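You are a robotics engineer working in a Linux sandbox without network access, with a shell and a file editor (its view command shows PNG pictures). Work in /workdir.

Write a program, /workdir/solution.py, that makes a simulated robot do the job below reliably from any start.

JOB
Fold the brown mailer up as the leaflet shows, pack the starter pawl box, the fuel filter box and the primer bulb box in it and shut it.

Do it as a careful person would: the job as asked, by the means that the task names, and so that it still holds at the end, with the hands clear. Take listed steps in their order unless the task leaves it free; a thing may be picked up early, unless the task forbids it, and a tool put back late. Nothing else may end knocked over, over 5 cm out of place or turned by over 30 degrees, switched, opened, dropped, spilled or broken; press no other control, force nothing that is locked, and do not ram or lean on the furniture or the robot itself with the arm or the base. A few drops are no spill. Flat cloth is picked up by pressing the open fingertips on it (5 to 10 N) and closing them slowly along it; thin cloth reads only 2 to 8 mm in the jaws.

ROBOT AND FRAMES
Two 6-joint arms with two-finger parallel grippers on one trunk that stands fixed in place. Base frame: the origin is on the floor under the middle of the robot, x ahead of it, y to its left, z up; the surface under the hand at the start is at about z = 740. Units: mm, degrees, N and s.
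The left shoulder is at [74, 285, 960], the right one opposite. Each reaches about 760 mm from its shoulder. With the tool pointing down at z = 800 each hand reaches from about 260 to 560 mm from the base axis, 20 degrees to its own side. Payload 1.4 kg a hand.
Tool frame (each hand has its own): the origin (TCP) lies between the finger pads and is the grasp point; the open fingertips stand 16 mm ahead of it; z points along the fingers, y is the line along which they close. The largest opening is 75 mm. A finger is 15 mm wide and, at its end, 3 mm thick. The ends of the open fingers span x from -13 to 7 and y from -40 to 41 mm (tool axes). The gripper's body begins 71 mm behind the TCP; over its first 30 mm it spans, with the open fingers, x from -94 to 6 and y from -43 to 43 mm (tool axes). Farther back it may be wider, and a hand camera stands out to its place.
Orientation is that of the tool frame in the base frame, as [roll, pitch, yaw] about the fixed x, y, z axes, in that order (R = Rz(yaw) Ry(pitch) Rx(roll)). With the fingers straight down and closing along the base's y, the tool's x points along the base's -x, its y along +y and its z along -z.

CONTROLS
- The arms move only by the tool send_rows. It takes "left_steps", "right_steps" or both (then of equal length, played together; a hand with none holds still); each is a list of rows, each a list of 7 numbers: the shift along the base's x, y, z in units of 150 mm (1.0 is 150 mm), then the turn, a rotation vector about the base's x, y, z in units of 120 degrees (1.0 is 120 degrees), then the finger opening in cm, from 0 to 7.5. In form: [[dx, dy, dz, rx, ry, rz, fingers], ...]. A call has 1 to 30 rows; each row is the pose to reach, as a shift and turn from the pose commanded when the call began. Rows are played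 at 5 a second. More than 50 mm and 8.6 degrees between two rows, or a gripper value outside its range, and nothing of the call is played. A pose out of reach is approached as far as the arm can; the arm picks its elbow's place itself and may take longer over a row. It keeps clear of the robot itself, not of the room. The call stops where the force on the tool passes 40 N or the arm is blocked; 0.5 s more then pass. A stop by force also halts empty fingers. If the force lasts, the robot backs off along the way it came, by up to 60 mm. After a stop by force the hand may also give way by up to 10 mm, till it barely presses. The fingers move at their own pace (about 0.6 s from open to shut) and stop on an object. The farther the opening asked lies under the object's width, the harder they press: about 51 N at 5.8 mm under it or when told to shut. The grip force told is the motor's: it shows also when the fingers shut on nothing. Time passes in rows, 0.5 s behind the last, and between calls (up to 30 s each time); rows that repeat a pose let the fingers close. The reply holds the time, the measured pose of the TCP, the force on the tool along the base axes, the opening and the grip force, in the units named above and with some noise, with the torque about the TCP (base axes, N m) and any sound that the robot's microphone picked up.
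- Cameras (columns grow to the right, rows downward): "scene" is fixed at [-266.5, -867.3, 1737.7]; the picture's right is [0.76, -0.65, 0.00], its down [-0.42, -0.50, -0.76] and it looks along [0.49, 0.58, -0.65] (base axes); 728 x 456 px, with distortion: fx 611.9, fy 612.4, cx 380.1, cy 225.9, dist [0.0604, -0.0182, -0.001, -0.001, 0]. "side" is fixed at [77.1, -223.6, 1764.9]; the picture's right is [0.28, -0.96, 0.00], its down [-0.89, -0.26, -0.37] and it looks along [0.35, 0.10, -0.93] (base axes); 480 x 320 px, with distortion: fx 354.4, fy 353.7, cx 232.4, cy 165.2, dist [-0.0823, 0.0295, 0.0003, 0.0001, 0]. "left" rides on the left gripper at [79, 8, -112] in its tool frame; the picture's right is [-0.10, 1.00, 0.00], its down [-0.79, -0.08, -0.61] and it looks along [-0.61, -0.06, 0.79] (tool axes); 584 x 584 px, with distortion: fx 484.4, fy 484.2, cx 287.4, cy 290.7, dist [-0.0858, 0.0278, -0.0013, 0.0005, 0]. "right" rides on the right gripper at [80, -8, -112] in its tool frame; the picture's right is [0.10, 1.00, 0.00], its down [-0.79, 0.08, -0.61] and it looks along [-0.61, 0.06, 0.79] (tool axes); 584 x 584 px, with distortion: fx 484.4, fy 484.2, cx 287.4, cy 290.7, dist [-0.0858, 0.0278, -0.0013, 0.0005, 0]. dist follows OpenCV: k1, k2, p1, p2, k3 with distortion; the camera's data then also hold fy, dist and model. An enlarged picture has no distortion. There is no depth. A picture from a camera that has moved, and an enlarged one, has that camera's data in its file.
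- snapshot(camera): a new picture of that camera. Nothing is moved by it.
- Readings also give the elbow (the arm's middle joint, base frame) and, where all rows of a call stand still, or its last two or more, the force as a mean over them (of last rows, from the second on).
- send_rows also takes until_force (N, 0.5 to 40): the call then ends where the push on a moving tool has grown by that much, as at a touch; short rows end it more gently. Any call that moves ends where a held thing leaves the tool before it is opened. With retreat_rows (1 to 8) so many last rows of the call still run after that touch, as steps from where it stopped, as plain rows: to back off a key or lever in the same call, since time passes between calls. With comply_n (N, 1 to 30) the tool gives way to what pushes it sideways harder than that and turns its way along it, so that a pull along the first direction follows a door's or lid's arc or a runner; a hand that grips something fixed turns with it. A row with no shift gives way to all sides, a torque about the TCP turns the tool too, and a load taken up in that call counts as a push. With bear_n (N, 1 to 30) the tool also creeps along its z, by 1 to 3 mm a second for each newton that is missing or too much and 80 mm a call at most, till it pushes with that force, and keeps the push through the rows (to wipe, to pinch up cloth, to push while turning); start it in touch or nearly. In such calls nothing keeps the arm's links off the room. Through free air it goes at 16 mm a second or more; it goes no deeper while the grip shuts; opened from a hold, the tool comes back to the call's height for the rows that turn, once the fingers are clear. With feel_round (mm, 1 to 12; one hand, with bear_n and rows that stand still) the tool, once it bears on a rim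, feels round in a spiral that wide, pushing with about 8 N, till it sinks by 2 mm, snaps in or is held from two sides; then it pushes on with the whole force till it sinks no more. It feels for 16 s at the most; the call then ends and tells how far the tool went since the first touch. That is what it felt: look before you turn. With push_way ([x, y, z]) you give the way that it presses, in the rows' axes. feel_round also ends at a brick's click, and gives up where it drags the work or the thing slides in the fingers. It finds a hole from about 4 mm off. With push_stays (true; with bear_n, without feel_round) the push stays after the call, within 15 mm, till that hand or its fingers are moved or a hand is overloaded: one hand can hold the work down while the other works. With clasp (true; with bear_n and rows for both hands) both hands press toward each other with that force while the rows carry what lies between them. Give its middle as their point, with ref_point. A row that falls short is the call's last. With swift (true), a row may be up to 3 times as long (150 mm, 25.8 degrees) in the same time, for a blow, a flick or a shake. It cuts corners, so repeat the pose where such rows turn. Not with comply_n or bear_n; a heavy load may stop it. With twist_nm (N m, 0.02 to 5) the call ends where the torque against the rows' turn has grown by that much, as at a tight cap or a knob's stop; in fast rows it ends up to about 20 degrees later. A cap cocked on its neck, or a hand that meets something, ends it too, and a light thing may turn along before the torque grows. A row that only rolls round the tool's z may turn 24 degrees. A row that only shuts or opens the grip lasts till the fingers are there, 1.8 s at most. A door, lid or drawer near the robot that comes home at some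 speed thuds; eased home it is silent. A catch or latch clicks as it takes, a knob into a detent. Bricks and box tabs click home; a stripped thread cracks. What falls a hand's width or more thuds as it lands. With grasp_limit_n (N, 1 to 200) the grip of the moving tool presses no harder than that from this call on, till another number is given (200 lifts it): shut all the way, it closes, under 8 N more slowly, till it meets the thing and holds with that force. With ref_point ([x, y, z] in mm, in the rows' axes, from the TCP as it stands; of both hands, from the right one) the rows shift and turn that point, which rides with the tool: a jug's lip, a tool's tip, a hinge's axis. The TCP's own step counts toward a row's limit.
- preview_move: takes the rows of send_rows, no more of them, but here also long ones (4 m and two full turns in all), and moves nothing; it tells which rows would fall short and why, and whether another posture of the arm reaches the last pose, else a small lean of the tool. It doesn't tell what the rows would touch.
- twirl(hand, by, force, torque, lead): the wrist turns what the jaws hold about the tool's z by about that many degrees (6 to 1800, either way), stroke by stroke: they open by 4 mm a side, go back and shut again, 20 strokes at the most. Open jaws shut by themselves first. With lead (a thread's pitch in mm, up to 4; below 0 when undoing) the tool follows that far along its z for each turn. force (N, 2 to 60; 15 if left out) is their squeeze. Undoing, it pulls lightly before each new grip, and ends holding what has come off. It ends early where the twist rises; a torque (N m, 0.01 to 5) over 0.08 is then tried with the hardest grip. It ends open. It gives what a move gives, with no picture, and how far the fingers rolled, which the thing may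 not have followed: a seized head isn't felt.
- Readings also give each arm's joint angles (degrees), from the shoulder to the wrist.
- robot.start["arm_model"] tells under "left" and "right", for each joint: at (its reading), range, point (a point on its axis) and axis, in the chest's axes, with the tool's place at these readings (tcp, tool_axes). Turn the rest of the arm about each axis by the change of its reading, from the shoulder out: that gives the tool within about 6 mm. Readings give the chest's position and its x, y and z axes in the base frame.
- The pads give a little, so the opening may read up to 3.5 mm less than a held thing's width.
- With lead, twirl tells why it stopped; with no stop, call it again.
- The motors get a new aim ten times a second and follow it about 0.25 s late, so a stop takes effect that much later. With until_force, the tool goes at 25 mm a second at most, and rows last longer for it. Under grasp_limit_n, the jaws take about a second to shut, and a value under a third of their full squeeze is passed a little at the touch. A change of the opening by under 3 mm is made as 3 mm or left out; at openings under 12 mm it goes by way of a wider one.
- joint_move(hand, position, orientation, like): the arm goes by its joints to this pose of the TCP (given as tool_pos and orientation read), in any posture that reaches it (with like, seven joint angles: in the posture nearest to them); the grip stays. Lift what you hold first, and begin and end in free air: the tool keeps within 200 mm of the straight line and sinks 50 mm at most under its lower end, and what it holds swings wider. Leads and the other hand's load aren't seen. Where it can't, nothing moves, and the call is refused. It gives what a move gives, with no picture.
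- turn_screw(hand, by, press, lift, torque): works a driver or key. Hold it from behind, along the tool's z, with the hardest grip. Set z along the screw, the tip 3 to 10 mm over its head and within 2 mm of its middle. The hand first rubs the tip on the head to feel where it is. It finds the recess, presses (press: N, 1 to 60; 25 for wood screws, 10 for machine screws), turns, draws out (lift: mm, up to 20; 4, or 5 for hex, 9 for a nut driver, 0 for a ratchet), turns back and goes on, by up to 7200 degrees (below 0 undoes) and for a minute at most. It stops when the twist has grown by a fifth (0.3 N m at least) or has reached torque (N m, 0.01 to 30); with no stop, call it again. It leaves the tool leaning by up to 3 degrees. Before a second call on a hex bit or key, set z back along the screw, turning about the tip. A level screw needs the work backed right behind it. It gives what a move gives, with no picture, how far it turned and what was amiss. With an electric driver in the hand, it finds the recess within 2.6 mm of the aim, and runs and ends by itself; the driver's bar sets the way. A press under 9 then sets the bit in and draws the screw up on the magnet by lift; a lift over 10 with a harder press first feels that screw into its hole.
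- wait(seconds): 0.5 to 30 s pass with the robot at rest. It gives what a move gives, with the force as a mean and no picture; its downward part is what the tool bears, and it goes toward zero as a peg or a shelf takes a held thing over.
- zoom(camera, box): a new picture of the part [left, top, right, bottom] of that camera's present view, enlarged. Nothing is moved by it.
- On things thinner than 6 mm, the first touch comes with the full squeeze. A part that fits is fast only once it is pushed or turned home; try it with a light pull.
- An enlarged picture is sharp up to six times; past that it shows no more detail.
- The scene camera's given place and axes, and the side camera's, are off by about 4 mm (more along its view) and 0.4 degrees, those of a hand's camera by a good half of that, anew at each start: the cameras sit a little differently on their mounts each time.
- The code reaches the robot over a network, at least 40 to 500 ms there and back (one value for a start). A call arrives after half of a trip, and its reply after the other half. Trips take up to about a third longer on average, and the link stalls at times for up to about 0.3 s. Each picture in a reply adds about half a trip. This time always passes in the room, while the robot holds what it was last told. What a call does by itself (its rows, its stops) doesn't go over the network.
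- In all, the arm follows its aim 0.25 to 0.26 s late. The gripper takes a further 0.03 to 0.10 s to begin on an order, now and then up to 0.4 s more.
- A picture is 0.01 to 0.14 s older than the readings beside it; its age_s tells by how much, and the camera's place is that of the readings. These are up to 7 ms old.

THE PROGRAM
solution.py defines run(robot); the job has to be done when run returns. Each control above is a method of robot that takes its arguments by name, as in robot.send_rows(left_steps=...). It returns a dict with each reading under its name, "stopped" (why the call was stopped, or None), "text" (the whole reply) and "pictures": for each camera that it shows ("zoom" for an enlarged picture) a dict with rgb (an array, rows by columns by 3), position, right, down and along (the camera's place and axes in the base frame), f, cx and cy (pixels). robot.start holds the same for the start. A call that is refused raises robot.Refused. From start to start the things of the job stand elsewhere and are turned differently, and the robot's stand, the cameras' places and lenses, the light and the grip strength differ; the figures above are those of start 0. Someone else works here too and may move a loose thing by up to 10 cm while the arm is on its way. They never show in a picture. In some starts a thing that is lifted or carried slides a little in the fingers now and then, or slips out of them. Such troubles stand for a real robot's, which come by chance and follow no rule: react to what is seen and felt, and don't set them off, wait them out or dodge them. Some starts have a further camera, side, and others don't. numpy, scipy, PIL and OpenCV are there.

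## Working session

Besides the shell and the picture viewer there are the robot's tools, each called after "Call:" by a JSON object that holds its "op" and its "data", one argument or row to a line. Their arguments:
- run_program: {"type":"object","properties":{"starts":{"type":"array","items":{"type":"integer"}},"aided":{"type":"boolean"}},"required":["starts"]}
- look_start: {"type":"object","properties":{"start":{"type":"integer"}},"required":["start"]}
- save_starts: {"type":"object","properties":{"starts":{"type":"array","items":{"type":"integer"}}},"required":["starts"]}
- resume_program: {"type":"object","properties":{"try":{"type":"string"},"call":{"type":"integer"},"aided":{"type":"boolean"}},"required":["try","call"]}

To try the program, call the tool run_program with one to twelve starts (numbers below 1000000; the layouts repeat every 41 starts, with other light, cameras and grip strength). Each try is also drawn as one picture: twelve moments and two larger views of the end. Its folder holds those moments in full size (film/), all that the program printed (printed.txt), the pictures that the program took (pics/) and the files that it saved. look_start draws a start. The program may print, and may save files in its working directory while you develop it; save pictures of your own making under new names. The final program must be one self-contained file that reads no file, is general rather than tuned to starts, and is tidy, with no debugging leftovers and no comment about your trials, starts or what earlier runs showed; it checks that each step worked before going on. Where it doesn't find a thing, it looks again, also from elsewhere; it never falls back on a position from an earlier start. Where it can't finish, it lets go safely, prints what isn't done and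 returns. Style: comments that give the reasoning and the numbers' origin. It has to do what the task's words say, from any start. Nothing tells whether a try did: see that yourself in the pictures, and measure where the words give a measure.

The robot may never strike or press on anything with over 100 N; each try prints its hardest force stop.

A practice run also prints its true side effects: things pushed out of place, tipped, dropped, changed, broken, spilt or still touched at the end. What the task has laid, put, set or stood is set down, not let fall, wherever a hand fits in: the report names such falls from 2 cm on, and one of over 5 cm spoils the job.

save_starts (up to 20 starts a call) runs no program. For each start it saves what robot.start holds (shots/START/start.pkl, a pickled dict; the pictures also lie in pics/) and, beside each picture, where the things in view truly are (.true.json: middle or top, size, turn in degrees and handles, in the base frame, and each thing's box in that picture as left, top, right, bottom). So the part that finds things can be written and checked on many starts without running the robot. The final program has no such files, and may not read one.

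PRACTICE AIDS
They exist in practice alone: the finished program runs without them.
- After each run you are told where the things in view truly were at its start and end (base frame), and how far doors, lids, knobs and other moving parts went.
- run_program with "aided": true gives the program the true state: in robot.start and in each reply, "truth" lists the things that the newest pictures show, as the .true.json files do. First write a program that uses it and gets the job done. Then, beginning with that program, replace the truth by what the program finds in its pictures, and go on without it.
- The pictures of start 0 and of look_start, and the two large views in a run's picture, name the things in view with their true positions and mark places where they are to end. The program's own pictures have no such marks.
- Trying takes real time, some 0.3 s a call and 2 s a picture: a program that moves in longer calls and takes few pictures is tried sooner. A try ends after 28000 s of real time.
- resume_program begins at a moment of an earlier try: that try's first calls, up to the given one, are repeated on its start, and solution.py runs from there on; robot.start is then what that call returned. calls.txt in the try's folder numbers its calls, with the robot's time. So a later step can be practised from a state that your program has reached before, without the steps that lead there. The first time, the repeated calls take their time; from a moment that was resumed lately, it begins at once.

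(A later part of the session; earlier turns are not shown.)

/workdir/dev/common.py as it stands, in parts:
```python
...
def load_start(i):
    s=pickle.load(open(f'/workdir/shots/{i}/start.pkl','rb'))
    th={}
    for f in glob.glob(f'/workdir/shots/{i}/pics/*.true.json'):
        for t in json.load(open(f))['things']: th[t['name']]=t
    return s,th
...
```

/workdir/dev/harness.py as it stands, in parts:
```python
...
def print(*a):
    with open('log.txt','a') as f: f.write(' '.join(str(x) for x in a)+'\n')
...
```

```bash
cd /workdir; cat dev/harness.py dev/mk.sh dev/show.sh dev/common.py dev/dry.py dev/load.py dev/mont.py dev/clear.py; ls runs | tail -50 | tr '\n' ' '; ls runs/041_start2 runs/040_start2
```

```text
# ======== development harness
import pickle, base64, zlib, time
np.set_printoptions(precision=1, suppress=True, linewidth=200)
def print(*a):
    with open('log.txt','a') as f: f.write(' '.join(str(x) for x in a)+'\n')
def truth(r): return {t['name'].replace('brown mailer ','').replace('brown mailer','M'):t for t in r.get('truth',[])}
SHORT={'front wall':'F','back wall':'B','lid':'L','tuck flap':'T','right outer wall':'RO','right wall top':'RT','right inner wall':'RI','left outer wall':'LO','left wall top':'LT','left inner wall':'LI','right front ear':'RFe','right back ear':'RBe','left front ear':'LFe','left back ear':'LBe','right lid wing':'Rw','left lid wing':'Lw'}
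def angles(r):
    t=truth(r); m=t.get('M',{})
    return f"M{[int(x) for x in m.get('centre',[])]} {m.get('yaw')} t{m.get('tilt')} "+' '.join(f"{SHORT[k]}={t[k]['now']:.1f}" for k in SHORT if k in t and abs(t[k]['now'])>0.4)
class Rec:
    def __init__(s,robot): s._r=robot; s.start=robot.start; s.Refused=robot.Refused; s.log=[('start',{},robot.start)]
    def __getattr__(s,n):
        if n.startswith('__'): raise AttributeError(n)
        def f(**k):
            r=getattr(s._r,n)(**k); s.log.append((n,k,r)); return r
        return f
    def save(s): pickle.dump(s.log,open('rec.pkl','wb'))
def true_mailer(r,old=None):
    t=truth(r); m=t['M']; M=Mailer(*m['centre'][:2],m['yaw'],old and old.angles)
    for k,n in NAMES.items():
        if k in t: M.angles[n]=t[k]['now']
    return M
NAMES={'front wall':'front','back wall':'back','lid':'lid','tuck flap':'tuck','right outer wall':'outerR','right wall top':'topR','right inner wall':'innerR','left outer wall':'outerL','left wall top':'topL','left inner wall':'innerL','right front ear':'frontearR','right back ear':'backearR','left front ear':'frontearL','left back ear':'backearL','right lid wing':'wingR','left lid wing':'wingL'}
def dump(job,tag):
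    r=job.rig.robot; job.rig.robot=None; rep=job.rig.reply; job.rig.reply=None
    def flat(o):
        if isinstance(o,(Rig,Arm,ArmModel,Step,Mailer,Sample,Job)): return {'__c':type(o).__name__,**{k:flat(v) for k,v in o.__dict__.items()}}
        if isinstance(o,dict): return {k:flat(v) for k,v in o.items()}
        if isinstance(o,list): return [flat(v) for v in o]
        return o
    open(f'state_{tag}.txt','w').write(base64.b85encode(zlib.compress(pickle.dumps(flat(job)))).decode())
    job.rig.robot=r; job.rig.reply=rep; print('CHECKPOINT',tag,'clock',rep['clock'],'calls',len(r.log)-1)
def restore(robot,text):
    def un(o):
        if isinstance(o,dict) and '__c' in o:
            x=object.__new__(globals()[o['__c']]); x.__dict__.update({k:un(v) for k,v in o.items() if k!='__c'}); return x
        if isinstance(o,dict): return {k:un(v) for k,v in o.items()}
        if isinstance(o,list): return [un(v) for v in o]
        return o
    job=un(pickle.loads(zlib.decompress(base64.b85decode(text)))); fresh=Job(robot)
    for k,v in fresh.__dict__.items(): job.__dict__.setdefault(k,v)
    for k,v in fresh.rig.__dict__.items(): job.rig.__dict__.setdefault(k,v)
    for a in job.rig.arms.values(): a.step.push=np.r_[a.step.push,0,0,0][:6]
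    job.rig.robot=robot; job.rig.reply=robot.start; return job
def say(job,tag,*hands):
    g=job.rig; m=job.mailer
    print(tag,*[f"{h[0]} {m.local(g.arms[h].pose()[0])} miss {g.miss(h)@m.axes} F{g.arms[h].push()@m.axes} o{g.arms[h].gap:.0f}" for h in hands],angles(g.reply),*g.heard); g.heard.clear()
def peek(job,X,half=70,cam='scene'):
    v=View(PICS[cam]); c=v.project(X); H,W=v.rgb.shape[:2]; hw=half*W/H; c=np.clip(c,[hw,half],[W-hw,H-half])
    return job.rig.robot.zoom(camera=cam,box=[int(c[0]-hw),int(c[1]-half),int(c[0]+hw),int(c[1]+half)])
Job.note=lambda j,tag,*h: say(j,tag,*h)
FING=np.array([(0,2,-5,5),(-6,4,-22,10),(-8,9,-45,14),(-32,10,-52,13),(-10,13,-70,16),(-45,13,-70,16),(-80,13,-76,14)],float)
BODY=np.array([(-10,30,-92,17),(-10,-30,-92,17),(-78,30,-92,17),(-78,-30,-92,17),(-44,25,-95,21),(-44,-25,-95,21),(-82,0,-112,16),(-44,0,-125,30),(-44,0,-160,30),(20,2,-138,6),(50,5,-138,6),(86,8,-137,16)],float)
def balls(side,q,op):
    P,R,pts,ax=chain(side,q)
    b=np.vstack([(FING+[0,op/2,0,0])*[1,s,1,1] for s in(1,-1)]+[BODY*[1,side,1,1]])
    return np.vstack([P+b[:,:3]@R.T,pts[4],pts[4]+68*ax[4],pts[3],(pts[3]+pts[4])/2]),np.r_[b[:,3],36,33,42,36]
def armgap(ql,ol,qr,orr,fingers=True):
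    c1,r1=balls(1,ql,ol); c2,r2=balls(-1,qr,orr); D=np.linalg.norm(c1[:,None]-c2,axis=2)-r1[:,None]-r2
    if not fingers: D[:14,:14]=999; D[[0,1,7,8]]=999; D[:,[0,1,7,8]]=999
    return D.min()
def posed(name,P,R,op,push=(0,0,0),finger=0):
    a=Arm(name); a.model=ArmModel(a.side,np.zeros(23)); q=inverse(a.side,np.asarray(P,float)-finger*op/2*R[:,1],R)
    return None if q is None else (q,q+a.load(q,np.asarray(push,float))*(1/STIFFNESS+ArmModel(1).flex),op)
def report(l,r):
    if l is None or r is None: return 'unreachable'
    return f"margin {margin(l[0]):.0f}/{margin(l[1]):.0f} {margin(r[0]):.0f}/{margin(r[1]):.0f} body {body_clearance(1,l[1]):.0f} {body_clearance(-1,r[1]):.0f} gap real {armgap(l[0],l[2],r[0],r[2]):.0f} cmd {armgap(l[1],l[2],r[1],r[2],False):.0f}"
_old_lost=Rig.lost_track
def _lost(self,names):
    if 'held thing left' in str(self.reply['stopped']): return _old_lost(self,names)
    raise Trouble('STOP '+str(self.reply['stopped'])+str([l for l in self.reply['text'].split('\n') if 'reach' in l]))
Rig.lost_track=_lost
PICS={}
def run(robot):
    robot=Rec(robot)
    try:
        if 'STATE' in globals():
            j=restore(robot,STATE); PICS['scene']=robot.snapshot(camera='scene')['pictures']['scene']
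        else: j=Job(robot); PICS['scene']=robot.start['pictures']['scene']
        Rig.note=lambda g,tag,*h: say(j,tag,*h)
        experiment(robot,j,j.rig,j.mailer)
    except Exception:
        import traceback; print(traceback.format_exc()[-600:]); print(robot.log[-1][2]['text'][:400])
    for n,k,r in robot.log:
        r.pop('pictures',None) if n not in('snapshot','zoom','start') else None
    robot.save()
def look(j,tag='',cam='side'):
    j.rig.robot.snapshot(camera=cam); j.rig.take(j.rig.robot.wait(seconds=.5)); j.mailer=true_mailer(j.rig.reply,j.mailer); say(j,tag)
def adopt(j):
    for n,a in j.rig.arms.items(): a.read(j.rig.reply)
Job.log=lambda j,*a: print(*[np.round(x,1) if isinstance(x,(float,list,np.ndarray)) else x for x in a])
#!/bin/bash
# mk.sh [run-prefix tag]
cd /workdir; cat src/*.py dev/harness.py /tmp/e.py > solution.py
if [ -n "$1" ]; then d=$(ls -d runs/$1* | head -1); echo "STATE='''$(cat $d/state_$2.txt)'''" >> solution.py; grep "CHECKPOINT $2 " $d/log.txt; tail -1 $d/calls.txt; fi
python3 -m py_compile solution.py
#!/bin/bash
d=$(ls -dt /workdir/runs/* | head -1); echo $d; date; cat $d/log.txt 2>/dev/null | sed -E 's/ (RT|RI|Rw|Lw|LT|LI|RO|LO|T|L|LBe|RBe)=-?[01]\.[0-9]//g; s/, 74[12]\]/]/; s/ t0//; s/\[ +/[/g; s/  +/ /g' | grep -v "${1:-zzzz}" | sed -E "s/ (${2:-zz})=[0-9.]+//g"
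tail -5 $d/printed.txt
import pickle, json, glob, numpy as np, cv2
def load_start(i):
    s=pickle.load(open(f'/workdir/shots/{i}/start.pkl','rb'))
    th={}
    for f in glob.glob(f'/workdir/shots/{i}/pics/*.true.json'):
        for t in json.load(open(f))['things']: th[t['name']]=t
    return s,th
def load_pic(path):
    path=path.replace('.png','').replace('.json','')
    p=json.load(open(path+'.json'))
    p['rgb']=cv2.imread(path+'.png')[:,:,::-1].copy()
    return p
def project(p,X):
    X=np.asarray(X,float)
    R=np.array([p['right'],p['down'],p['along']],float)
    c=(X-np.array(p['position'],float))@R.T
    x=c[...,0]/c[...,2]; y=c[...,1]/c[...,2]
    d=p.get('dist')
    if d is not None:
        k1,k2,p1,p2,k3=d
        r2=x*x+y*y; g=1+k1*r2+k2*r2**2+k3*r2**3
        x,y=x*g+2*p1*x*y+p2*(r2+2*x*x), y*g+p1*(r2+2*y*y)+2*p2*x*y
    return np.stack([p['f']*x+p['cx'],p.get('fy',p['f'])*y+p['cy']],-1)
def rectify(p,c,yaw,ur,vr,s=2,z=743):
    u=np.arange(ur[0],ur[1],1/s); v=np.arange(vr[1],vr[0],-1/s)
    U,V=np.meshgrid(u,v); a=np.radians(yaw)
    X=np.stack([c[0]+U*np.cos(a)-V*np.sin(a),c[1]+U*np.sin(a)+V*np.cos(a),np.full_like(U,z)],-1)
    m=project(p,X).astype(np.float32)
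    return cv2.remap(p['rgb'],m[...,0],m[...,1],cv2.INTER_CUBIC)
# dry.py run-prefix : plays solution.py on a kinematic stand-in, from the last reply of that run
import sys,pickle,glob,os,runpy,numpy as np,copy
from scipy.spatial.transform import Rotation
os.makedirs('/tmp/dry',exist_ok=True); d=sorted(glob.glob(f'/workdir/runs/{sys.argv[1]}*'))[0]
L=pickle.load(open(d+'/rec.pkl','rb')); os.chdir('/tmp/dry'); open('log.txt','w')
G=runpy.run_path('/workdir/solution.py')
last=[r for n,k,r in L if 'left_tool_pos' in r][-1]
clock0=None
if 'STATE' in G:
    tag=[f for f in glob.glob(d+'/state_*.txt') if open(f).read()==G['STATE']][0].split('state_')[1][:-4]
    n=int([l for l in open(d+'/log.txt') if l.startswith('CHECKPOINT '+tag+' ')][0].split()[-1]); last=[r for _,k,r in L[:n+1] if 'left_tool_pos' in r][-1]
pics={}
for n,k,r in L: pics.update(r.get('pictures',{}))
base=pickle.load(open('/workdir/shots/2/start.pkl','rb'))['pictures']
class Fake:
    class Refused(Exception): pass
    def __init__(s):
        s.r=dict(last,stopped=None,text='',pictures={**base,**pics,'zoom':base['scene']}); s.start=s.r; s.n=0; s.t0=s.r['clock']
        s.cmd={}
        if 'STATE' in G:
            j=G['restore'](s,G['STATE'])
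            for n,a in j.rig.arms.items():
                P,R=G['chain'](a.side,a.aim)[:2]; s.cmd[n]=(P-16*R[:,2],R)
    def out(s,dt):
        s.r=dict(s.r,clock=s.r['clock']+dt); s.n+=1
        for n,(P,R) in s.cmd.items(): s.r[n+'_tool_pos']=list(P); s.r[n+'_orientation']=list(Rotation.from_matrix(R).as_euler('xyz',degrees=True))
        return dict(s.r)
    def joint_move(s,hand,position,orientation,like=None):
        s.cmd[hand]=np.array(position),Rotation.from_euler('xyz',orientation,degrees=True).as_matrix(); return s.out(3)
    def send_rows(s,**k):
        for n in('left','right'):
            if n+'_steps' in k:
                rows=k[n+'_steps']; r=np.array(rows[-1]); P,R=s.cmd[n]; s.cmd[n]=P+150*r[:3],Rotation.from_rotvec(np.radians(120*r[3:6])).as_matrix()@R; s.r[n+'_opening']=r[6]*10
        return s.out(.8+.2*len(rows))
    def wait(s,seconds): return s.out(seconds+.3)
    def snapshot(s,**k): return s.out(.4)
    zoom=snapshot
f=Fake(); G['run'](f); t=open('log.txt').read()
print(t if len(sys.argv)>2 else '\n'.join(l for l in t.split('\n') if ' miss [' not in l)); print('calls',f.n,'time',round(f.r['clock']-f.t0))
import glob,os,builtins
exec(compile(''.join(open(_f).read() for _f in sorted(glob.glob('/workdir/src/*.py'))+['/workdir/dev/harness.py']),'all','exec'))
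print=builtins.print
import sys,glob,cv2,numpy as np,os
# usage: mont.py run cols width [pattern|indices]
run=sys.argv[1]
if run=='last': run=sorted(glob.glob('/workdir/runs/*'),key=os.path.getmtime)[-1]
else: run=sorted(glob.glob(f'/workdir/runs/{run}*'))[0]
cols=int(sys.argv[2]); W=int(sys.argv[3])
fs=sorted(glob.glob(run+'/pics/*.png'))
fs=[f for f in fs if not os.path.basename(f).startswith('000')]
for a in sys.argv[4:]:
    if a=='film': fs=sorted(glob.glob(run+'/film/*.png'))
    elif ':' in a: fs=fs[slice(*[int(x) if x else None for x in a.split(':')])]
    elif a[0].isdigit(): fs=[fs[int(x)] for x in a.split(',') if x]
    else: fs=[f for f in fs if any(x in os.path.basename(f) for x in a.split(','))]
ims=[]
for f in fs:
    im=cv2.imread(f); im=cv2.resize(im,(W,int(im.shape[0]*W/im.shape[1])),interpolation=cv2.INTER_AREA)
    cv2.putText(im,os.path.basename(f)[:-4],(3,14),0,0.5,(0,255,255),1); ims.append(im)
rows=[]
for i in range(0,len(ims),cols):
    r=ims[i:i+cols]; H=max(x.shape[0] for x in r)
    r=[np.pad(x,((0,H-x.shape[0]),(0,0),(0,0))) for x in r]+[np.zeros((H,W,3),np.uint8)]*(cols-len(r))
    rows.append(np.hstack(r))
cv2.imwrite('/tmp/m.png',np.vstack(rows)); print(run,len(ims))
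exec(open('/workdir/dev/load.py').read())
def _box(x,y,z,d=5):
    g=np.stack(np.meshgrid(*[np.linspace(a,b,max(2,int(abs(b-a)/d)+1)) for a,b in (x,y,z)],indexing='ij'),-1)
    m=np.zeros(g.shape[:3],bool); m[[0,-1]]=1; m[:,[0,-1]]=1; m[:,:,[0,-1]]=1; return g[m]
def _cyl(a,b,r):
    a,b=np.array(a,float),np.array(b,float); w=unit(b-a); e=unit(cross(w,[.3,.5,.8])); f=cross(w,e); t=np.radians(np.arange(0,360,15))
    ring=np.cos(t)[:,None]*e+np.sin(t)[:,None]*f
    return np.vstack([p+r*ring for p in np.linspace(a,b,int(np.linalg.norm(b-a)/6)+2)]+[p+k*r*ring for p in(a,b) for k in(0,.35,.7)])
def _finger():
    out=[]
    for z in np.arange(0,73.1,2):
        lo=np.interp(z,[0,21,40,51,59,63,73],[-6,-23,-41,-56,-76,-96,-96]); th=np.interp(z,[0,20,60,73],[3,6.5,25,26])
        out.append(_box((lo,7),(0,th),(-z,-z),4))
    return np.vstack(out)
FG=_finger()
def hand_points(side,op):
    parts={'f+':FG+[0,op/2,0],'f-':(FG+[0,op/2,0])*[1,-1,1],'rack':_box((-96,8),(-max(40,op/2+26),max(40,op/2+26)),(-86,-74)),'rail':_box((-94,7),(-43,43),(-98,-84)),
      'motor':np.vstack([_cyl((-44,0,-98),(-44,0,-212),29),_box((-95,-73),(-15,15),(-122,-98))]),'cam':np.vstack([_box((73,99),(8*side-13,8*side+13),(-150,-124)),_cyl((-15,0,-135),(80,8*side,-135),5)])}
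    return parts
def arm_points(name,P,R,op):
    side=1 if name=='left' else -1; q=inverse(side,np.asarray(P,float),R); parts={k:P+v@R.T for k,v in hand_points(side,op).items()}
    if q is not None:
        _,_,p,a=chain(side,q); parts['j5']=_cyl(p[4],p[4]+100*a[4],31); parts['link']=np.vstack([_cyl(p[3],p[4],33),_cyl(p[3]-45*a[3],p[3]+45*a[3],36)]); parts['fore']=_cyl(p[2],p[3],36)
    return q,parts
def _poly_dist(poly,X):
    poly=np.array(poly,float); a=poly; b=np.roll(poly,-1,0); d=X[:,None]-a; e=b-a
    t=np.clip((d*e).sum(2)/np.maximum((e*e).sum(1),1e-9),0,1); dist=np.linalg.norm(d-t[...,None]*e,axis=2).min(1)
    c=((a[:,1]>X[:,None,1])!=(b[:,1]>X[:,None,1]))&(X[:,None,0]<a[:,0]+(X[:,None,1]-a[:,1])*e[:,0]/np.where(e[:,1]==0,1e-9,e[:,1]))
    return np.where(c.sum(1)%2==1,0,dist)
def clear(name,P,R,op,m,limit=12,finger=0,skip=(),push=(0,0,0)):
    P=np.asarray(P,float)-finger*op/2*R[:,1]; side=1 if name=='left' else -1
    q,parts=arm_points(name,P,R,op); out=[]
    names=np.concatenate([[k]*len(v) for k,v in parts.items()]); X=np.vstack(list(parts.values()))
    for n,(Rp,t) in m.frames().items():
        if n in skip: continue
        L=(X-t)@Rp; near=abs(L[:,2]-MID)<limit+2
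        if not near.any(): continue
        d=np.hypot(_poly_dist(PANELS[n][3],L[near,:2]),np.maximum(abs(L[near,2]-MID)-MID,0)); i=d.argmin()
        if d[i]<limit:
            T=(X[near][d<d[i]+.7]-P)@R; out.append(f"{n}:{d[i]:.0f}({names[near][i]} x{T[:,0].mean():.0f} z{T[:,2].max():.0f}..{T[:,2].min():.0f})")
    far=np.linalg.norm(X-P,axis=1)>40+op/2; low=X[far,2].min()-BENCH
    if low<limit: out.append(f"bench:{low:.0f}")
    if q is None: return 'UNREACH '+' '.join(out)
    c=posed(name,P,R,op,push)[1]
    return f"m{margin(q):.0f}/{margin(c):.0f} b{body_clearance(side,c):.0f} "+' '.join(out)
def between(l,r):
    A=np.vstack(list(arm_points('left',*l[:3])[1].values())); B=np.vstack(list(arm_points('right',*r[:3])[1].values()))
    a,b=posed('left',*l),posed('right',*r)
    return f"arms {cKDTree(A).query(B)[0].min():.0f} cmd {armgap(a[1],a[2],b[1],b[2],False):.0f}" if a and b else 'unreach'
031_start2 032_start2 033_start2 034_start2 035_start2 036_start2 037_start2 038_start2 039_start2 040_start2 041_start2 042_start2 043_start2 044_start2 045_start2 046_start2 047_start2 048_start2 049_start2 050_start2 051_start2 052_start2 053_start2 054_start2 055_start2 056_start2 057_start2 058_start2 059_start2 060_start2 061_start2 062_start2 063_start2 064_start2 065_start2 066_start2 067_start2 068_start2 069_start2 070_start2 071_start2 072_start2 073_start2 074_start2 075_start2 076_start2 077_start2 078_start2 079_start2 080_start2 runs/040_start2:
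calls.txt
film
film.png
log.txt
pics
printed.txt
solution.py
state_front.txt

runs/041_start2:
calls.txt
film
film.png
log.txt
pics
printed.txt
rec.pkl
solution.py
state_under.txt
state_walls.txt
```

```bash
cd /workdir; for r in 040 041; do echo "=== $r"; sed -n '/^def experiment/,$p' runs/${r}_start2/solution.py | grep -v '^STATE' ; cat runs/${r}_start2/log.txt | cut -c1-220; done
```

```text
=== 040
edge l [-33.8 -86.1   2.4] miss [ 3.8 -0.1  0. ] F[ 0.1 14.3 -3.8] o71 M[376, -56, 741] 164.0 t0 
crack 5 2 r64.7 l [-34.2 -86.7   5.4] miss [ 3.4 -1.  -2.9] F[ 0.2 14.4  2.6] o71 M[376, -56, 741] 164.0 t0 F=2.3
crack 10 10 r64.3 l [-33.8 -85.7  13.4] miss [ 3.8 -0.5 -0.4] F[ 0.1 14.9  2.9] o71 M[376, -56, 741] 164.0 t0 F=9.7
crack 15 12 r64.3 l [-33.4 -85.   16.2] miss [ 4.2 -1.  -3. ] F[ 0.3 15.   3.5] o71 M[376, -56, 741] 164.0 t0 F=12.5
crack 20 18 r63.8 l [-33.4 -83.   22.3] miss [ 4.2 -0.5 -2.1] F[ 0.  15.5  1.2] o71 M[376, -56, 741] 164.0 t0 F=18.3
crack 25 20 r63.5 l [-33.2 -82.1  24. ] miss [ 4.3 -1.6 -5.5] F[ 0.3 15.3  1.5] o71 M[376, -56, 741] 164.0 t0 F=19.9
crack 30 23 r63.5 l [-33.4 -80.7  27.7] miss [ 4.2 -2.7 -6.8] F[ 0.4 15.3  0.4] o71 M[376, -56, 741] 164.0 t0 F=23.3
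crack 35 30 r63.4 l [-32.8 -77.4  34.4] miss [ 4.8 -2.3 -4.8] F[ 0.2 15.1 -0.7] o71 M[376, -56, 741] 164.0 t0 F=27.8
under l [ -29.4 -113.2    1.9] miss [-1.4 -8.7 -0.1] F[-0.1  6.1 -3.3] o0 M[376, -56, 741] 164.0 t0 F=9.2
wedge l [ -28.8 -109.    15.3] miss [-0.8 -5.3  3.7] F[-0.2  8.1  0.2] o0 M[376, -56, 741] 164.0 t0 F=22.8
sweep 48 35 M220 lag 0.5 at 35 l [ -29.5 -103.5   27.7] miss [-1.5 -4.8  2.8] F[0.4 5.3 1.1] o0 M[376, -56, 741] 164.0 t0 F=35.0
sweep 48 50 M222 lag -1.5 at 52 l [-29.2 -92.3  38.7] miss [-1.2 -1.2  3.6] F[-0.   5.   1.1] o0 M[376, -56, 741] 164.0 t0 F=50.1
sweep 48 68 M214 lag 0.6 at 67 l [-28.9 -80.6  46.1] miss [-0.9 -1.5  2. ] F[0.2 5.2 0.5] o0 M[376, -56, 741] 164.0 t0 F=64.8
sweep 48 86 M219 lag -1.0 at 87 l [-29.1 -64.   51.2] miss [-1.1  0.9  2.1] F[0.3 4.2 0.3] o0 M[376, -56, 741] 164.0 t0 F=83.5
sweep 48 104 M209 lag -0.6 at 105 l [-27.  -49.7  46.9] miss [ 1.   0.1 -2.4] F[-0.5  4.  -0.1] o0 M[376, -56, 741] 164.0 t0 F=99.4
sweep 48 122 M199 lag -0.3 at 122 l [-29.1 -38.1  40. ] miss [-1.1 -2.8 -4.9] F[ 0.3  3.9 -1.3] o0 M[376, -56, 741] 164.0 t0 F=115.3
sweep 48 138 M196 lag -1.3 at 140 l [-29.2 -27.4  32.8] miss [-1.2 -3.2 -4.6] F[-0.9  4.1 -1. ] o0 M[376, -56, 741] 164.0 t0 F=133.7
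sweep 48 150 M184 lag 5.6 at 142 l [-29.2 -25.1  31.9] miss [-1.2 -7.7  2.1] F[-0.7  5.5 -3.4] o0 M[376, -56, 741] 164.0 t0 F=136.6 RFe=-3.2 LFe=-3.2
pressed l [-28.1 -19.8  29.3] miss [-0.1 -2.3 -0.5] F[ -0.1   8.8 -12.7] o0 M[376, -56, 741] 164.0 t0 F=144.5 RFe=-21.1 LFe=-21.1
released l [ -28.3 -101.7   87.9] miss [-0.3 -0.2 -2.1] F[ 0.3 -0.2  0. ] o0 M[376, -56, 741] 164.0 t0 F=80.2 RFe=-7.4 LFe=-7.4
off l [ -28.6 -101.8   88.1] miss [-0.6 -0.3 -1.9] F[ 0.9 -0.4  0.1] o0 r [-26.2  94.3  97.8] miss [ 1.8  0.8 -2.2] F[-0.1  0.2  0.2] o4 M[372, -56, 742] 165.0 t0 F=79.9 RFe=-7.4 RBe=1.3 LFe=-7.4 Rw=1.3
hold l [-30.7 -18.1   4.8] miss [-2.7  2.4 -0.2] F[  0.1   1.  -15.9] o4 M[372, -56, 741] 165.0 t0 F=65.1 RO=0.5 RFe=-7.4 LFe=-7.4 LBe=0.5
CHECKPOINT front clock 156.6 calls 39
edge r [-37.9 253.1   3.4] miss [2.5 1.2 1.1] F[-0.1 -5.5 -4.3] o70 M[372, -56, 741] 165.0 t0 F=65.1 RO=0.5 RFe=-7.4 LFe=-7.4 LBe=0.5
crack 5 5 r229.9 r [-38.5 251.9  22.9] miss [1.9 0.7 0.1] F[ 0.1 -5.3  0.8] o70 M[372, -56, 741] 165.0 t0 F=65.1 B=2.7 L=2.9 RO=0.5 RFe=-7.4 LFe=-7.4 LBe=0.5
crack 10 10 r229.6 r [-37.9 249.1  42.4] miss [ 2.6  0.5 -0.3] F[ 0.1 -5.4  1.7] o70 M[372, -56, 741] 165.0 t0 F=65.1 B=5.2 L=5.7 T=1.4 RO=0.5 RFe=-7.4 LFe=-7.4 LBe=0.5
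crack 15 15 r229.9 r [-37.7 244.7  63.7] miss [2.7 0.4 1.5] F[-0.  -5.5 -0. ] o70 M[372, -56, 741] 165.0 t0 F=65.1 B=8.0 L=8.9 T=2.9 RO=0.5 RFe=-7.4 LFe=-7.4 LBe=0.5
crack 20 20 r229.0 r [-37.7 238.3  81.3] miss [ 2.8 -0.2  0. ] F[-0.1 -5.4 -0.5] o70 M[372, -56, 741] 165.0 t0 F=65.1 B=9.9 L=12.1 T=4.5 RO=0.5 RFe=-7.4 LFe=-7.4 LBe=0.5
crack 25 25 r228.7 r [-37.4 230.5  99.3] miss [ 3.  -0.3 -0.4] F[-0.1 -5.3 -0.8] o70 M[372, -56, 741] 165.0 t0 F=65.1 B=12.4 L=15.0 T=5.9 RO=0.5 RFe=-7.4 LFe=-7.4 LBe=0.5
crack 30 30 r226.6 r [-37.  220.  115.9] miss [ 3.4 -1.7 -1.6] F[-0.2 -5.  -0.5] o70 M[372, -56, 741] 165.0 t0 F=65.1 B=12.6 L=21.6 T=5.9 RO=0.5 RFe=-7.4 LFe=-7.4 LBe=0.5
=== 041
def experiment(robot,j,g,m):
    F,B='left','right'
    robot.snapshot(camera='side')
    b=Crease(m,'back',aside=50); K=lambda a: leaning(b.out,a,BACKWARD)
    j.crack(B,b,229,26,6,2)
    g.move(**{B: [Step(b.at(253, 50), K(52), 0), Step(b.at(246, 12))]})
    say(j,'a',B); print(g.arms[B].force)
    for r in (244,236,228,220,212,203):
        g.move(**{B: Step(b.at(r, 2), push=-2 * UP)}, speed=10); say(j,f'r{r}',B); print(g.arms[B].force, g.reply['right_wrist_torque'],np.degrees(g.arms[B].q))
    robot.snapshot(camera='side')
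    dump(j,'under')
    j.sweep(B,b,[(r,a,K(np.interp(a,[90,130],[52,70]))) for r,a in ((203,8),(203,18),(203,30),(200,45),(195,60),(180,75),(140,85),(100,90),(70,95),(48,100),(48,112),(48,124),(48,135),(48,144),(48,150),(48,152))],200,most=20)
    robot.snapshot(camera='side'); peek(j,m.at(0,0,60),90)
    g.move(**{B:[Step(b.polar(48,a,TOUCH),push=b.turned(0,-f,a)) for a,f in ((145,8),(120,3),(95,1),(70,0))]+[Step(b.at(110,60))]},speed=12)
    say(j,'released',F,B)
    robot.snapshot(camera='side'); g.take(robot.wait(seconds=.5)); say(j,'end')
    dump(j,'walls')
edge r [-38.1 253.1   3.8] miss [2.3 1.2 1.4] F[-0.1 -5.5 -4.4] o70 M[372, -56, 741] 165.0 t0 F=65.1 RO=0.5 RFe=-7.4 LFe=-7.4 LBe=0.5
crack 5 5 r230.0 r [-38.5 252.   22.8] miss [ 1.9  0.8 -0.1] F[ 0.1 -5.3  1.1] o70 M[372, -56, 741] 165.0 t0 F=65.0 B=2.7 L=2.9 RO=0.5 RFe=-7.4 LFe=-7.4 LBe=0.5
crack 10 10 r230.2 r [-38.1 249.7  42.6] miss [ 2.3  1.1 -0.1] F[ 0.1 -5.5  1.4] o70 M[372, -56, 741] 165.0 t0 F=65.0 B=5.2 L=5.8 T=1.4 RO=0.5 RFe=-7.4 LFe=-7.4 LBe=0.5
crack 15 15 r229.9 r [-37.7 244.9  62.9] miss [2.7 0.5 0.7] F[ 0.  -5.5  1. ] o70 M[372, -56, 741] 165.0 t0 F=65.0 B=7.6 L=9.2 T=3.1 RO=0.5 RFe=-7.4 LFe=-7.4 LBe=0.5
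crack 20 20 r229.5 r [-37.6 239.   80.8] miss [ 2.8  0.6 -0.4] F[ 0.  -5.4  0.9] o70 M[372, -56, 741] 165.0 t0 F=65.0 B=10.3 L=11.4 T=4.1 RO=0.5 RFe=-7.4 LFe=-7.4 LBe=0.5
crack 25 25 r228.3 r [-37.1 230.8  98.5] miss [ 3.4 -0.1 -1.2] F[-0.  -5.2  1.5] o70 M[372, -56, 741] 165.0 t0 F=65.0 B=12.5 L=14.8 T=5.7 RO=0.5 RFe=-7.4 LFe=-7.4 LBe=0.5
crack 30 30 r226.6 r [-36.8 220.2 115.5] miss [ 3.6 -1.5 -2. ] F[-0.1 -4.8  1.4] o70 M[372, -56, 741] 165.0 t0 F=65.0 B=12.6 L=21.4 T=5.9 RO=0.5 RFe=-7.4 LFe=-7.4 LBe=0.5
a r [-48.9 303.3  12.7] miss [1.1 0.8 0.7] F[ 0.1 -1.5 -1.2] o0 M[372, -56, 741] 165.0 t0 F=65.0 L=3.9 RO=0.5 RFe=-7.4 LFe=-7.4
[ 0.8 -1.5  0.5]
r244 r [-49.  303.4   3. ] miss [1.  2.9 1. ] F[-0.5 -2.1 -3. ] o0 M[372, -56, 741] 165.0 t0 F=65.0 L=3.9 RO=0.5 RFe=-7.4 LFe=-7.4
[ 0.6 -2.6  3.8] [0.08, 0.02, 0.02] [-36.2  50.1 106.7  46.5  44.9 -40.8]
r236 r [-50.2 300.5   3. ] miss [-0.2  8.   1. ] F[-0.1 -4.4 -5.1] o0 M[372, -56, 741] 165.0 t0 F=65.0 L=3.9 RO=0.5 RFe=-7.4 LFe=-7.4
[-0.7 -5.4  3.1] [0.0, 0.0, 0.05] [-35.6  49.1 107.8  44.5  44.8 -38.8]
r228 r [-52.2 295.6   2.9] miss [-2.2 11.1  0.9] F[-0.1 -5.2 -5.7] o0 M[372, -56, 741] 165.0 t0 F=65.0 L=3.9 RO=0.5 RFe=-7.4 LFe=-7.4
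[-1.8 -6.1  4.1] [-0.02, 0.02, 0.04] [-34.4  48.3 108.7  42.7  44.6 -37.1]
r220 r [-54.  288.8   2.6] miss [-4.  12.3  0.6] F[-0.  -5.5 -5.7] o0 M[372, -56, 741] 165.0 t0 F=65.0 L=3.9 RO=0.5 RFe=-7.4 LFe=-7.4
[-0.2 -6.8  4.8] [0.0, 0.05, 0.05] [-33.2  47.5 109.9  40.5  45.  -35.3]
r212 r [-55.8 281.6   2.4] miss [-5.8 13.1  0.4] F[ 0.  -5.7 -5.8] o0 M[372, -56, 741] 165.0 t0 F=65.0 L=3.9 RO=0.5 RFe=-7.4 LFe=-7.4
[-1.  -6.   3.4] [-0.05, 0.03, 0.04] [-31.9  46.9 110.9  38.4  45.3 -33.4]
r203 r [-55.6 279.1   2.5] miss [-5.6 19.6  0.5] F[ 0.1 -9.8 -9.4] o0 M[372, -56, 741] 165.0 t0 F=65.0 L=4.0 RO=0.5 RFe=-7.4 LFe=-7.4
[ -3.  -10.2   5.9] [0.15, 0.0, -0.02] [-31.4  46.  112.2  36.6  45.2 -31.7]
CHECKPOINT under clock 184.9 calls 20
sweep 203 8 M200 lag 11.4 at 5 r [-55.4 278.6  16.1] miss [-5.4 20.4 -8.7] F[ 0.5 -8.3 -2.9] o0 M[372, -56, 741] 165.0 t0 F=65.0 L=8.9 RO=0.5 RFe=-7.4 LFe=-7.4
sweep 203 18 M630 lag -5.5 at 20 r [-54.8 251.   65.2] miss [-4.8 -0.1  5.8] F[ 0.6 -2.7 -0.1] o0 M[372, -56, 741] 165.0 t0 F=65.0 B=9.4 L=16.6 T=3.0 RO=0.5 RFe=-7.4 LFe=-7.4
sweep 203 30 M464 lag -4.2 at 31 r [-53.7 232.7 102.2] miss [-3.7 -2.1  3.6] F[ 0.5 -1.   0.9] o0 M[372, -56, 741] 165.0 t0 F=65.0 B=17.6 L=19.6 T=3.5 RO=0.5 RFe=-7.4 LFe=-7.4
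sweep 200 45 M352 lag -2.4 at 46 r [-51.7 200.3 141.6] miss [-1.7 -1.2  2.2] F[ 0.4 -1.4  0.2] o0 M[372, -56, 741] 165.0 t0 F=65.0 B=29.8 L=21.0 T=3.9 RO=0.5 RFe=-7.4 LFe=-7.4
sweep 195 60 M289 lag -1.7 at 61 r [-49.2 157.2 169.5] miss [ 0.8 -1.1  1.6] F[-0.2 -1.6 -0.1] o0 M[372, -56, 741] 165.0 t0 F=65.0 B=44.8 L=21.0 T=3.9 RO=0.5 RFe=-7.4 LFe=-7.4
sweep 180 75 M238 lag 0.3 at 75 r [-49.9 108.6 175.5] miss [0.1 0.7 1.4] F[-0.2 -2.4 -1.4] o0 M[372, -56, 741] 165.0 t0 F=65.0 B=60.2 L=20.3 T=2.7 RO=0.5 RFe=-7.4 LFe=-7.4
sweep 140 85 M248 lag -0.8 at 85 r [-50.   73.1 142.9] miss [-0.  -0.6  2.3] F[-0.1 -2.6 -1.5] o0 M[372, -56, 741] 165.0 t0 F=65.0 B=73.6 L=18.0 T=1.5 RO=0.5 RFe=-7.4 LFe=-7.4
sweep 100 90 M222 lag -0.9 at 90 r [-49.8  60.6 104.8] miss [ 0.2 -0.9  3.3] F[-0.6 -2.8 -1.3] o0 M[372, -56, 741] 165.0 t0 F=65.0 B=82.2 L=15.1 T=1.5 RFe=-7.4 LFe=-7.4 Rw=1.1
sweep 70 95 M198 lag -0.6 at 95 r [-51.8  54.6  74. ] miss [-1.8 -0.8  2.3] F[ 0.1 -2.8 -0.5] o0 M[372, -56, 741] 165.0 t0 F=65.0 B=90.1 L=11.4 T=1.5 RO=0.5 RFe=-7.4 LFe=-7.4
sweep 48 100 M186 lag -1.0 at 101 r [-50.   52.   49.7] miss [ 0.  -1.1  0.1] F[-0.6 -0.9  1.8] o0 M[372, -56, 741] 165.0 t0 F=65.0 B=94.7 L=9.0 T=1.4 RO=0.5 RFe=-7.4 LFe=-7.4
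sweep 48 112 M166 lag 0.5 at 111 r [-51.5  45.6  43.1] miss [-1.5  2.4 -4.7] F[-0.2 -1.9  0.7] o0 M[372, -56, 741] 165.0 t0 F=65.0 B=102.8 L=9.0 RO=0.5 RFe=-7.4 LFe=-7.4
sweep 48 124 M181 lag 0.4 at 123 r [-50.8  37.9  38.7] miss [-0.8  4.1 -5.4] F[ 0.1 -4.9 -1.2] o0 M[372, -56, 741] 165.0 t0 F=65.0 B=115.0 L=5.7 RFe=-7.4 LFe=-7.4
sweep 48 135 M193 lag 2.5 at 132 r [-50.1  32.9  35.7] miss [-0.1  6.8 -3.3] F[ 0.7 -6.9 -2.8] o0 M[372, -56, 741] 165.0 t0 F=65.0 B=123.0 L=-4.6 T=-1.8 RFe=-7.4 LFe=-7.4
sweep 48 144 M241 lag 5.0 at 137 r [-49.9  29.4  33.5] miss [ 0.1  8.8 -0.2] F[ -0.3 -10.1  -5.3] o0 M[372, -56, 741] 165.0 t0 F=65.0 B=128.5 L=-12.2 T=-1.8 RFe=-7.4 LFe=-7.4
sweep 48 150 M314 lag 8.3 at 139 r [-49.1  28.   33.3] miss [ 0.9 10.6  3.5] F[ -0.7 -12.9  -8. ] o0 M[372, -56, 741] 165.0 t0 F=65.0 B=130.3 L=-15.7 T=-1.4 RFe=-7.4 LFe=-7.4
sweep 48 152 M418 lag 9.5 at 139 r [-48.7  27.3  33.4] miss [ 1.3 10.8  4.9] F[ -1.  -14.4 -10. ] o0 M[373, -56, 741] 165.0 t0 F=65.0 B=130.8 L=-16.5 T=-1.4 RFe=-7.4 LFe=-7.4
released l [-30.5 -18.6   4.7] miss [-2.5  1.9 -0.3] F[  0.2   1.  -16.1] o4 r [-49.1 166.4  58. ] miss [ 0.9 -0.1 -2. ] F[0.3 0.7 0.4] o0 M[373, -56, 741] 165.0 t0 F=64.9 B=70.0 L=-3.0 T=-1.4 RFe=-7.4 LFe=-7.4
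end M[373, -56, 741] 165.0 t0 F=64.9 B=70.0 L=-3.0 T=-1.4 RFe=-7.4 LFe=-7.4
CHECKPOINT walls clock 215.9 calls 41
```

```bash
cd /workdir; sed -n '/^def experiment/,$p' runs/040_start2/solution.py | grep -v '^STATE' | head -40; grep -n "def experiment" runs/04[0-7]_start2/solution.py; for r in 040 042 043 044 045 046 047; do echo "=== $r"; awk '/def experiment/{p=1} p' runs/${r}_start2/solution.py | grep -v '^STATE' | cut -c1-260; done
```

```text
runs/041_start2/solution.py:922:def experiment(robot,j,g,m):
runs/042_start2/solution.py:922:def experiment(robot,j,g,m):
runs/043_start2/solution.py:922:def experiment(robot,j,g,m):
runs/044_start2/solution.py:1002:def experiment(robot,j,g,m):
runs/045_start2/solution.py:1001:def experiment(robot,j,g,m):
runs/046_start2/solution.py:1002:def experiment(robot,j,g,m):
runs/047_start2/solution.py:1080:def experiment(robot,j,g,m):
=== 040
=== 042
def experiment(robot,j,g,m):
    v=View(PICS['scene']); P=np.array([500,-560,BENCH+230.]); d=unit(P-v.C); z=unit(cross(d,UP)); c=P-80*z
    d=unit(c-v.C); z=unit(cross(d,UP)); out=[]
    for tag,R in (('-x',tool_axes(z,x=-d)),('y',tool_axes(z,y=d)),('-y',tool_axes(z,y=-d)),('d',tool_axes(z,x=-d+cross(z,d)))):
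        q=g.arms['right'].model.joints(P,R); print(tag,margin(q))
        if margin(q)<2: continue
        for op in (0,75):
            g.move(right=Step(P,R,op),by_joints=True,speed=35,pause=3)
            p=peek(j,c+R@[-30,0,0],52)['pictures']['zoom']; out.append((tag,op,p,g.arms['right'].pose()))
    pickle.dump(out,open('hand.pkl','wb'))
=== 043
def experiment(robot,j,g,m):
    v=View(PICS['scene']); c=np.array([450,-500,BENCH+230.]); d=unit(c-v.C); z0=unit(cross(d,UP)); out=[]
    for tag,s in (('-x',-1),('+x',1)):
        best=max([(margin(g.arms['right'].model.joints(c+80*(turn(d,a)@z0),tool_axes(turn(d,a)@z0,x=s*d))),a) for a in range(0,360,10) if (turn(d,a)@z0)[0]>-.3]); print(tag,best)
        if best[0]<2: continue
        z=turn(d,best[1])@z0; R=tool_axes(z,x=s*d); P=c+80*z
        for op in (0,75):
            g.move(right=Step(P,R,op),by_joints=True,speed=35,pause=3)
            p=peek(j,c+R@[-30,0,10],62)['pictures']['zoom']; out.append((tag,op,p,g.arms['right'].pose()))
    pickle.dump(out,open('hand.pkl','wb'))
=== 044
def experiment(robot,j,g,m):
    F,B='left','right'
    robot.snapshot(camera='side')
    j.lift_off(F); say(j,'off',F)
    robot.snapshot(camera='side'); g.take(robot.wait(seconds=.5))
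    m=j.mailer=true_mailer(g.reply)
    c=Crease(m,'front',-20); b=Crease(m,'back',-20)
    g.move(**{F:[Step(c.at(60,110)),Step(c.polar(48,50,12),c.leaning(55),0)],B:[Step(b.at(80,60),b.leaning(55)),Step(b.polar(48,40,12))]})
    for a,f in ((70,1),(85,2),(100,3),(115,4),(130,5),(142,8),(150,13)):
        t=np.interp(a,[70,130],[55,70])
        g.move(**{n:Step(k.polar(48,a,TOUCH),k.leaning(t),push=k.turned(0,-f,a)) for n,k in ((F,c),(B,b))},speed=12); say(j,f'squeeze {a}',F,B)
    robot.snapshot(camera='side')
    g.move(**{n:[Step(k.polar(48,a,TOUCH),push=k.turned(0,-f,a)) for a,f in ((145,5),(120,3),(95,1),(70,0))]+[Step(k.at(110,60))] for n,k in ((F,c),(B,b))},speed=14); say(j,'released',F,B)
    g.move(**{F:Step(c.at(140,120)),B:Step(b.at(220,120))}); j.park(F,B)
    T=[truth(robot.start),truth(g.reply)]
    shift_box(j,'left',dict(centre=[390,234,752],yaw=-103),np.array([420,470,BENCH+6]))
    shift_box(j,'left',dict(centre=[261,216,752],yaw=105),np.array([310,470,BENCH+6]))
    j.park(F)
    robot.snapshot(camera='side'); g.take(robot.wait(seconds=.5)); j.mailer=true_mailer(g.reply); say(j,'walls')
    for k in range(3):
        if j.carry(Mailer(405,0,-90)): break
    robot.snapshot(camera='side'); g.take(robot.wait(seconds=.5)); say(j,'A'); print(j.mailer.x,j.mailer.y,j.mailer.yaw); j.mailer=true_mailer(g.reply)
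    peek(j,j.mailer.at(0,0,60),110)
    dump(j,'A')
    j.hold_floor('left'); say(j,'hold','left')
    j.fold_ear('right','back'); j.fold_ear('right','front'); j.park('right')
    robot.snapshot(camera='side');peek(j,j.mailer.at(0,0,60),110)
    dump(j,'earsR')
=== 045
def experiment(robot,j,g,m):
    g.take(robot.start)
    for n in HANDS: g.arms[n].opening=75.; s=j.rest(n); g.jump(n,s.P+[0,0,5],s.R)
    m.angles.update(front=84,back=78); look(j)
    for k in range(3):
        if j.carry(Mailer(405,0,-90)): break
    print(j.mailer.x,j.mailer.y,j.mailer.yaw); look(j,'A')
    peek(j,j.mailer.at(0,0,60),110)
    dump(j,'A')
    j.hold_floor('left'); say(j,'hold','left')
    j.fold_ear('right','back'); j.fold_ear('right','front'); j.park('right')
    look(j,'ears');peek(j,j.mailer.at(0,0,60),110)
    dump(j,'earsR')
=== 046
def experiment(robot,j,g,m):
    g.take(robot.start)
    for n in HANDS: g.arms[n].opening=75.; s=j.rest(n); g.jump(n,s.P+[0,0,5],s.R)
    m.angles.update(front=84,back=78); look(j)
    for k in range(3):
        if j.carry(Mailer(405,0,-90)): break
    print(j.mailer.x,j.mailer.y,j.mailer.yaw); look(j,'A')
    peek(j,j.mailer.at(0,0,60),110)
    dump(j,'A')
    j.hold_floor('left'); say(j,'hold','left')
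    j.fold_ear('right','back'); j.fold_ear('right','front'); j.park('right')
    look(j,'ears');peek(j,j.mailer.at(0,0,60),110)
    dump(j,'earsR')
=== 047
def experiment(robot,j,g,m):
    g.take(robot.start)
    for n in HANDS: g.arms[n].opening=75.; s=j.rest(n); g.jump(n,s.P+[0,0,5],s.R)
    m.angles.update(front=84,back=78); look(j)
    for k in range(3):
        if j.carry(Mailer(405,0,-90)): break
    print(j.mailer.x,j.mailer.y,j.mailer.yaw); look(j,'A')
    peek(j,j.mailer.at(0,0,60),110)
    dump(j,'A')
    j.hold_floor('left'); say(j,'hold','left')
    j.fold_ear('right','back'); j.fold_ear('right','front'); j.park('right')
    look(j,'ears');peek(j,j.mailer.at(0,0,60),110)
    dump(j,'earsR')
```

```bash
cd /workdir; python3 dev/lay.py 2>&1 | tail -3; cat dev/lay.py; python3 - <<'E'
import sys; sys.path.insert(0,'dev')
from common import *
s,th=load_start(0)
for k,t in th.items(): print(k,t)
print(s.keys()); print({k:(v if k!='rgb' else v.shape) for k,v in s['pictures']['scene'].items()})
E
```

```text
import sys; sys.path.insert(0,'/workdir/dev')
from common import *
from vis import loops
ims=[]
for i in range(20):
    s,th=load_start(i); p=s['pictures']['scene']
    sc=0.23; xs=np.arange(1000,-150,-1/sc); ys=np.arange(750,-750,-1/sc); Y,X=np.meshgrid(ys,xs)
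    m=project(p,np.stack([X,Y,np.full_like(X,741)],-1)).astype(np.float32)
    im=cv2.remap(p['rgb'],m[...,0],m[...,1],cv2.INTER_LINEAR)[:,:,::-1].copy()
    px=lambda q: np.round(np.c_[(750-q[:,1])*sc,(1000-q[:,0])*sc]).astype(np.int32)
    def put(L,t,col):
        a=np.radians(t['yaw']); R=np.array([[np.cos(a),-np.sin(a)],[np.sin(a),np.cos(a)]]); cv2.polylines(im,[px(L@R.T+t['centre'][:2])],True,col,1)
    put(loops()[0],th['brown mailer'],(0,0,255))
    for n,c in (('starter pawl box',(0,255,255)),('fuel filter box',(255,128,0)),('primer bulb box',(0,255,0))):
        if n in th: put(np.array([[1,1],[1,-1],[-1,-1],[-1,1]])*np.array(th[n]['size'][:2])/2,th[n],c)
    for y in (300,-300): cv2.circle(im,tuple(px(np.array([[60,y]]))[0]),int(520*sc),(255,255,255),1)
    cv2.putText(im,str(i),(3,16),0,.6,(255,255,255),2); ims.append(im)
cv2.imwrite('/tmp/m.png',np.vstack([np.hstack(ims[i:i+5]) for i in range(0,20,5)]))
brown mailer {'name': 'brown mailer', 'centre': [355.0, -188.0, 741.0], 'size': [196.0, 113.0, 3.0], 'yaw': -112.0, 'tilt': 0, 'foot_top_z': [740.0, 743.0], 'box': [-19, 108, 183, 266]}
starter pawl box {'name': 'starter pawl box', 'centre': [293.0, 105.0, 751.0], 'size': [85.0, 26.0, 22.0], 'yaw': -110.0, 'tilt': 0, 'foot_top_z': [740.0, 762.0], 'box': [359, 40, 498, 122]}
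brown mailer inside {'name': 'brown mailer inside', 'top': [359.0, -190.0, 743.0], 'size': [152.0, 86.0], 'yaw': -112.0}
fuel filter box {'name': 'fuel filter box', 'centre': [525.0, 61.0, 752.0], 'size': [70.0, 34.0, 24.0], 'yaw': 7.0, 'tilt': 0, 'foot_top_z': [740.0, 764.0], 'box': [340, 296, 386, 367]}
primer bulb box {'name': 'primer bulb box', 'centre': [555.0, -469.0, 750.0], 'size': [60.0, 40.0, 20.0], 'yaw': -143.0, 'tilt': 0, 'foot_top_z': [740.0, 760.0]}
brown mailer right outer wall {'name': 'brown mailer right outer wall', 'centre': [308.0, -309.0, 741.0], 'moves': 'turns', 'axis': [-0.93, 0.37, 0.0], 'pivot': [319.0, -280.0, 741.0], 'now': -0.0, 'shut_open': [90.0, 0.0]}
brown mailer right front ear {'name': 'brown mailer right front ear', 'centre': [231.0, -268.0, 741.0], 'handles': [[227.0, -288.0, 741.0]], 'moves': 'turns', 'axis': [-0.93, 0.37, 0.0], 'pivot': [238.0, -244.0, 741.0], 'now': -0.0, 'shut_open': [90.0, 0.0]}
brown mailer right wall top {'name': 'brown mailer right wall top', 'centre': [295.0, -342.0, 741.0], 'moves': 'turns', 'axis': [-0.93, 0.37, 0.0], 'pivot': [296.0, -338.0, 741.0], 'now': 0.0, 'shut_open': [90.0, 0.0]}
brown mailer right inner wall {'name': 'brown mailer right inner wall', 'centre': [282.0, -374.0, 741.0], 'handles': [[274.0, -395.0, 741.0]], 'moves': 'turns', 'axis': [-0.93, 0.37, 0.0], 'pivot': [294.0, -345.0, 741.0], 'now': 0.0, 'shut_open': [90.0, 0.0]}
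brown mailer front wall {'name': 'brown mailer front wall', 'centre': [274.0, -156.0, 741.0], 'moves': 'turns', 'axis': [0.37, 0.93, 0.0], 'pivot': [303.0, -168.0, 741.0], 'now': 0.0, 'shut_open': [90.0, 0.0], 'box': [-18, 19, 192, 164]}
brown mailer right back ear {'name': 'brown mailer right back ear', 'centre': [392.0, -332.0, 741.0], 'handles': [[381.0, -348.0, 741.0]], 'moves': 'turns', 'axis': [-0.93, 0.37, 0.0], 'pivot': [403.0, -309.0, 741.0], 'now': 0.0, 'shut_open': [90.0, 0.0]}
brown mailer left front ear {'name': 'brown mailer left front ear', 'centre': [319.0, -45.0, 741.0], 'handles': [[330.0, -28.0, 741.0]], 'moves': 'turns', 'axis': [0.93, -0.37, 0.0], 'pivot': [308.0, -68.0, 741.0], 'now': -0.0, 'shut_open': [90.0, 0.0], 'box': [177, 82, 257, 173]}
brown mailer back wall {'name': 'brown mailer back wall', 'centre': [437.0, -221.0, 741.0], 'moves': 'turns', 'axis': [-0.37, -0.93, 0.0], 'pivot': [408.0, -209.0, 741.0], 'now': -0.0, 'shut_open': [90.0, 0.0], 'box': [-19, 229, 136, 308]}
brown mailer left wall top {'name': 'brown mailer left wall top', 'centre': [416.0, -35.0, 741.0], 'moves': 'turns', 'axis': [0.93, -0.37, 0.0], 'pivot': [415.0, -38.0, 741.0], 'now': 0.0, 'shut_open': [90.0, 0.0], 'box': [234, 184, 268, 287]}
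brown mailer left outer wall {'name': 'brown mailer left outer wall', 'centre': [403.0, -68.0, 741.0], 'moves': 'turns', 'axis': [0.93, -0.37, 0.0], 'pivot': [392.0, -97.0, 741.0], 'now': -0.0, 'shut_open': [90.0, 0.0], 'box': [167, 160, 262, 290]}
brown mailer left inner wall {'name': 'brown mailer left inner wall', 'centre': [429.0, -3.0, 741.0], 'handles': [[437.0, 18.0, 741.0]], 'moves': 'turns', 'axis': [0.93, -0.37, 0.0], 'pivot': [417.0, -32.0, 741.0], 'now': 0.0, 'shut_open': [90.0, 0.0], 'box': [240, 187, 340, 300]}
dict_keys(['stopped', 'text', 'clock', 'left_tool_pos', 'left_orientation', 'left_ft_force', 'left_wrist_torque', 'left_opening', 'left_grip_force', 'left_joint angles', 'left_elbow', 'right_tool_pos', 'right_orientation', 'right_ft_force', 'right_wrist_torque', 'right_opening', 'right_grip_force', 'right_joint angles', 'right_elbow', 'chest position', 'chest axes', 'pictures', 'arm_model'])
{'position': array([-266.5, -867.3, 1737.7]), 'right': array([ 0.7593, -0.6508,  0.    ]), 'down': array([-0.4248, -0.4956, -0.7576]), 'along': array([ 0.493 ,  0.5752, -0.6527]), 'f': 611.9, 'cx': 380.1, 'cy': 225.9, 'fy': 612.4, 'dist': array([ 0.0604, -0.0182, -0.001 , -0.001 ,  0.    ]), 'model': 'radial', 'age_s': 0.109, 'rgb': (456, 728, 3)}
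```

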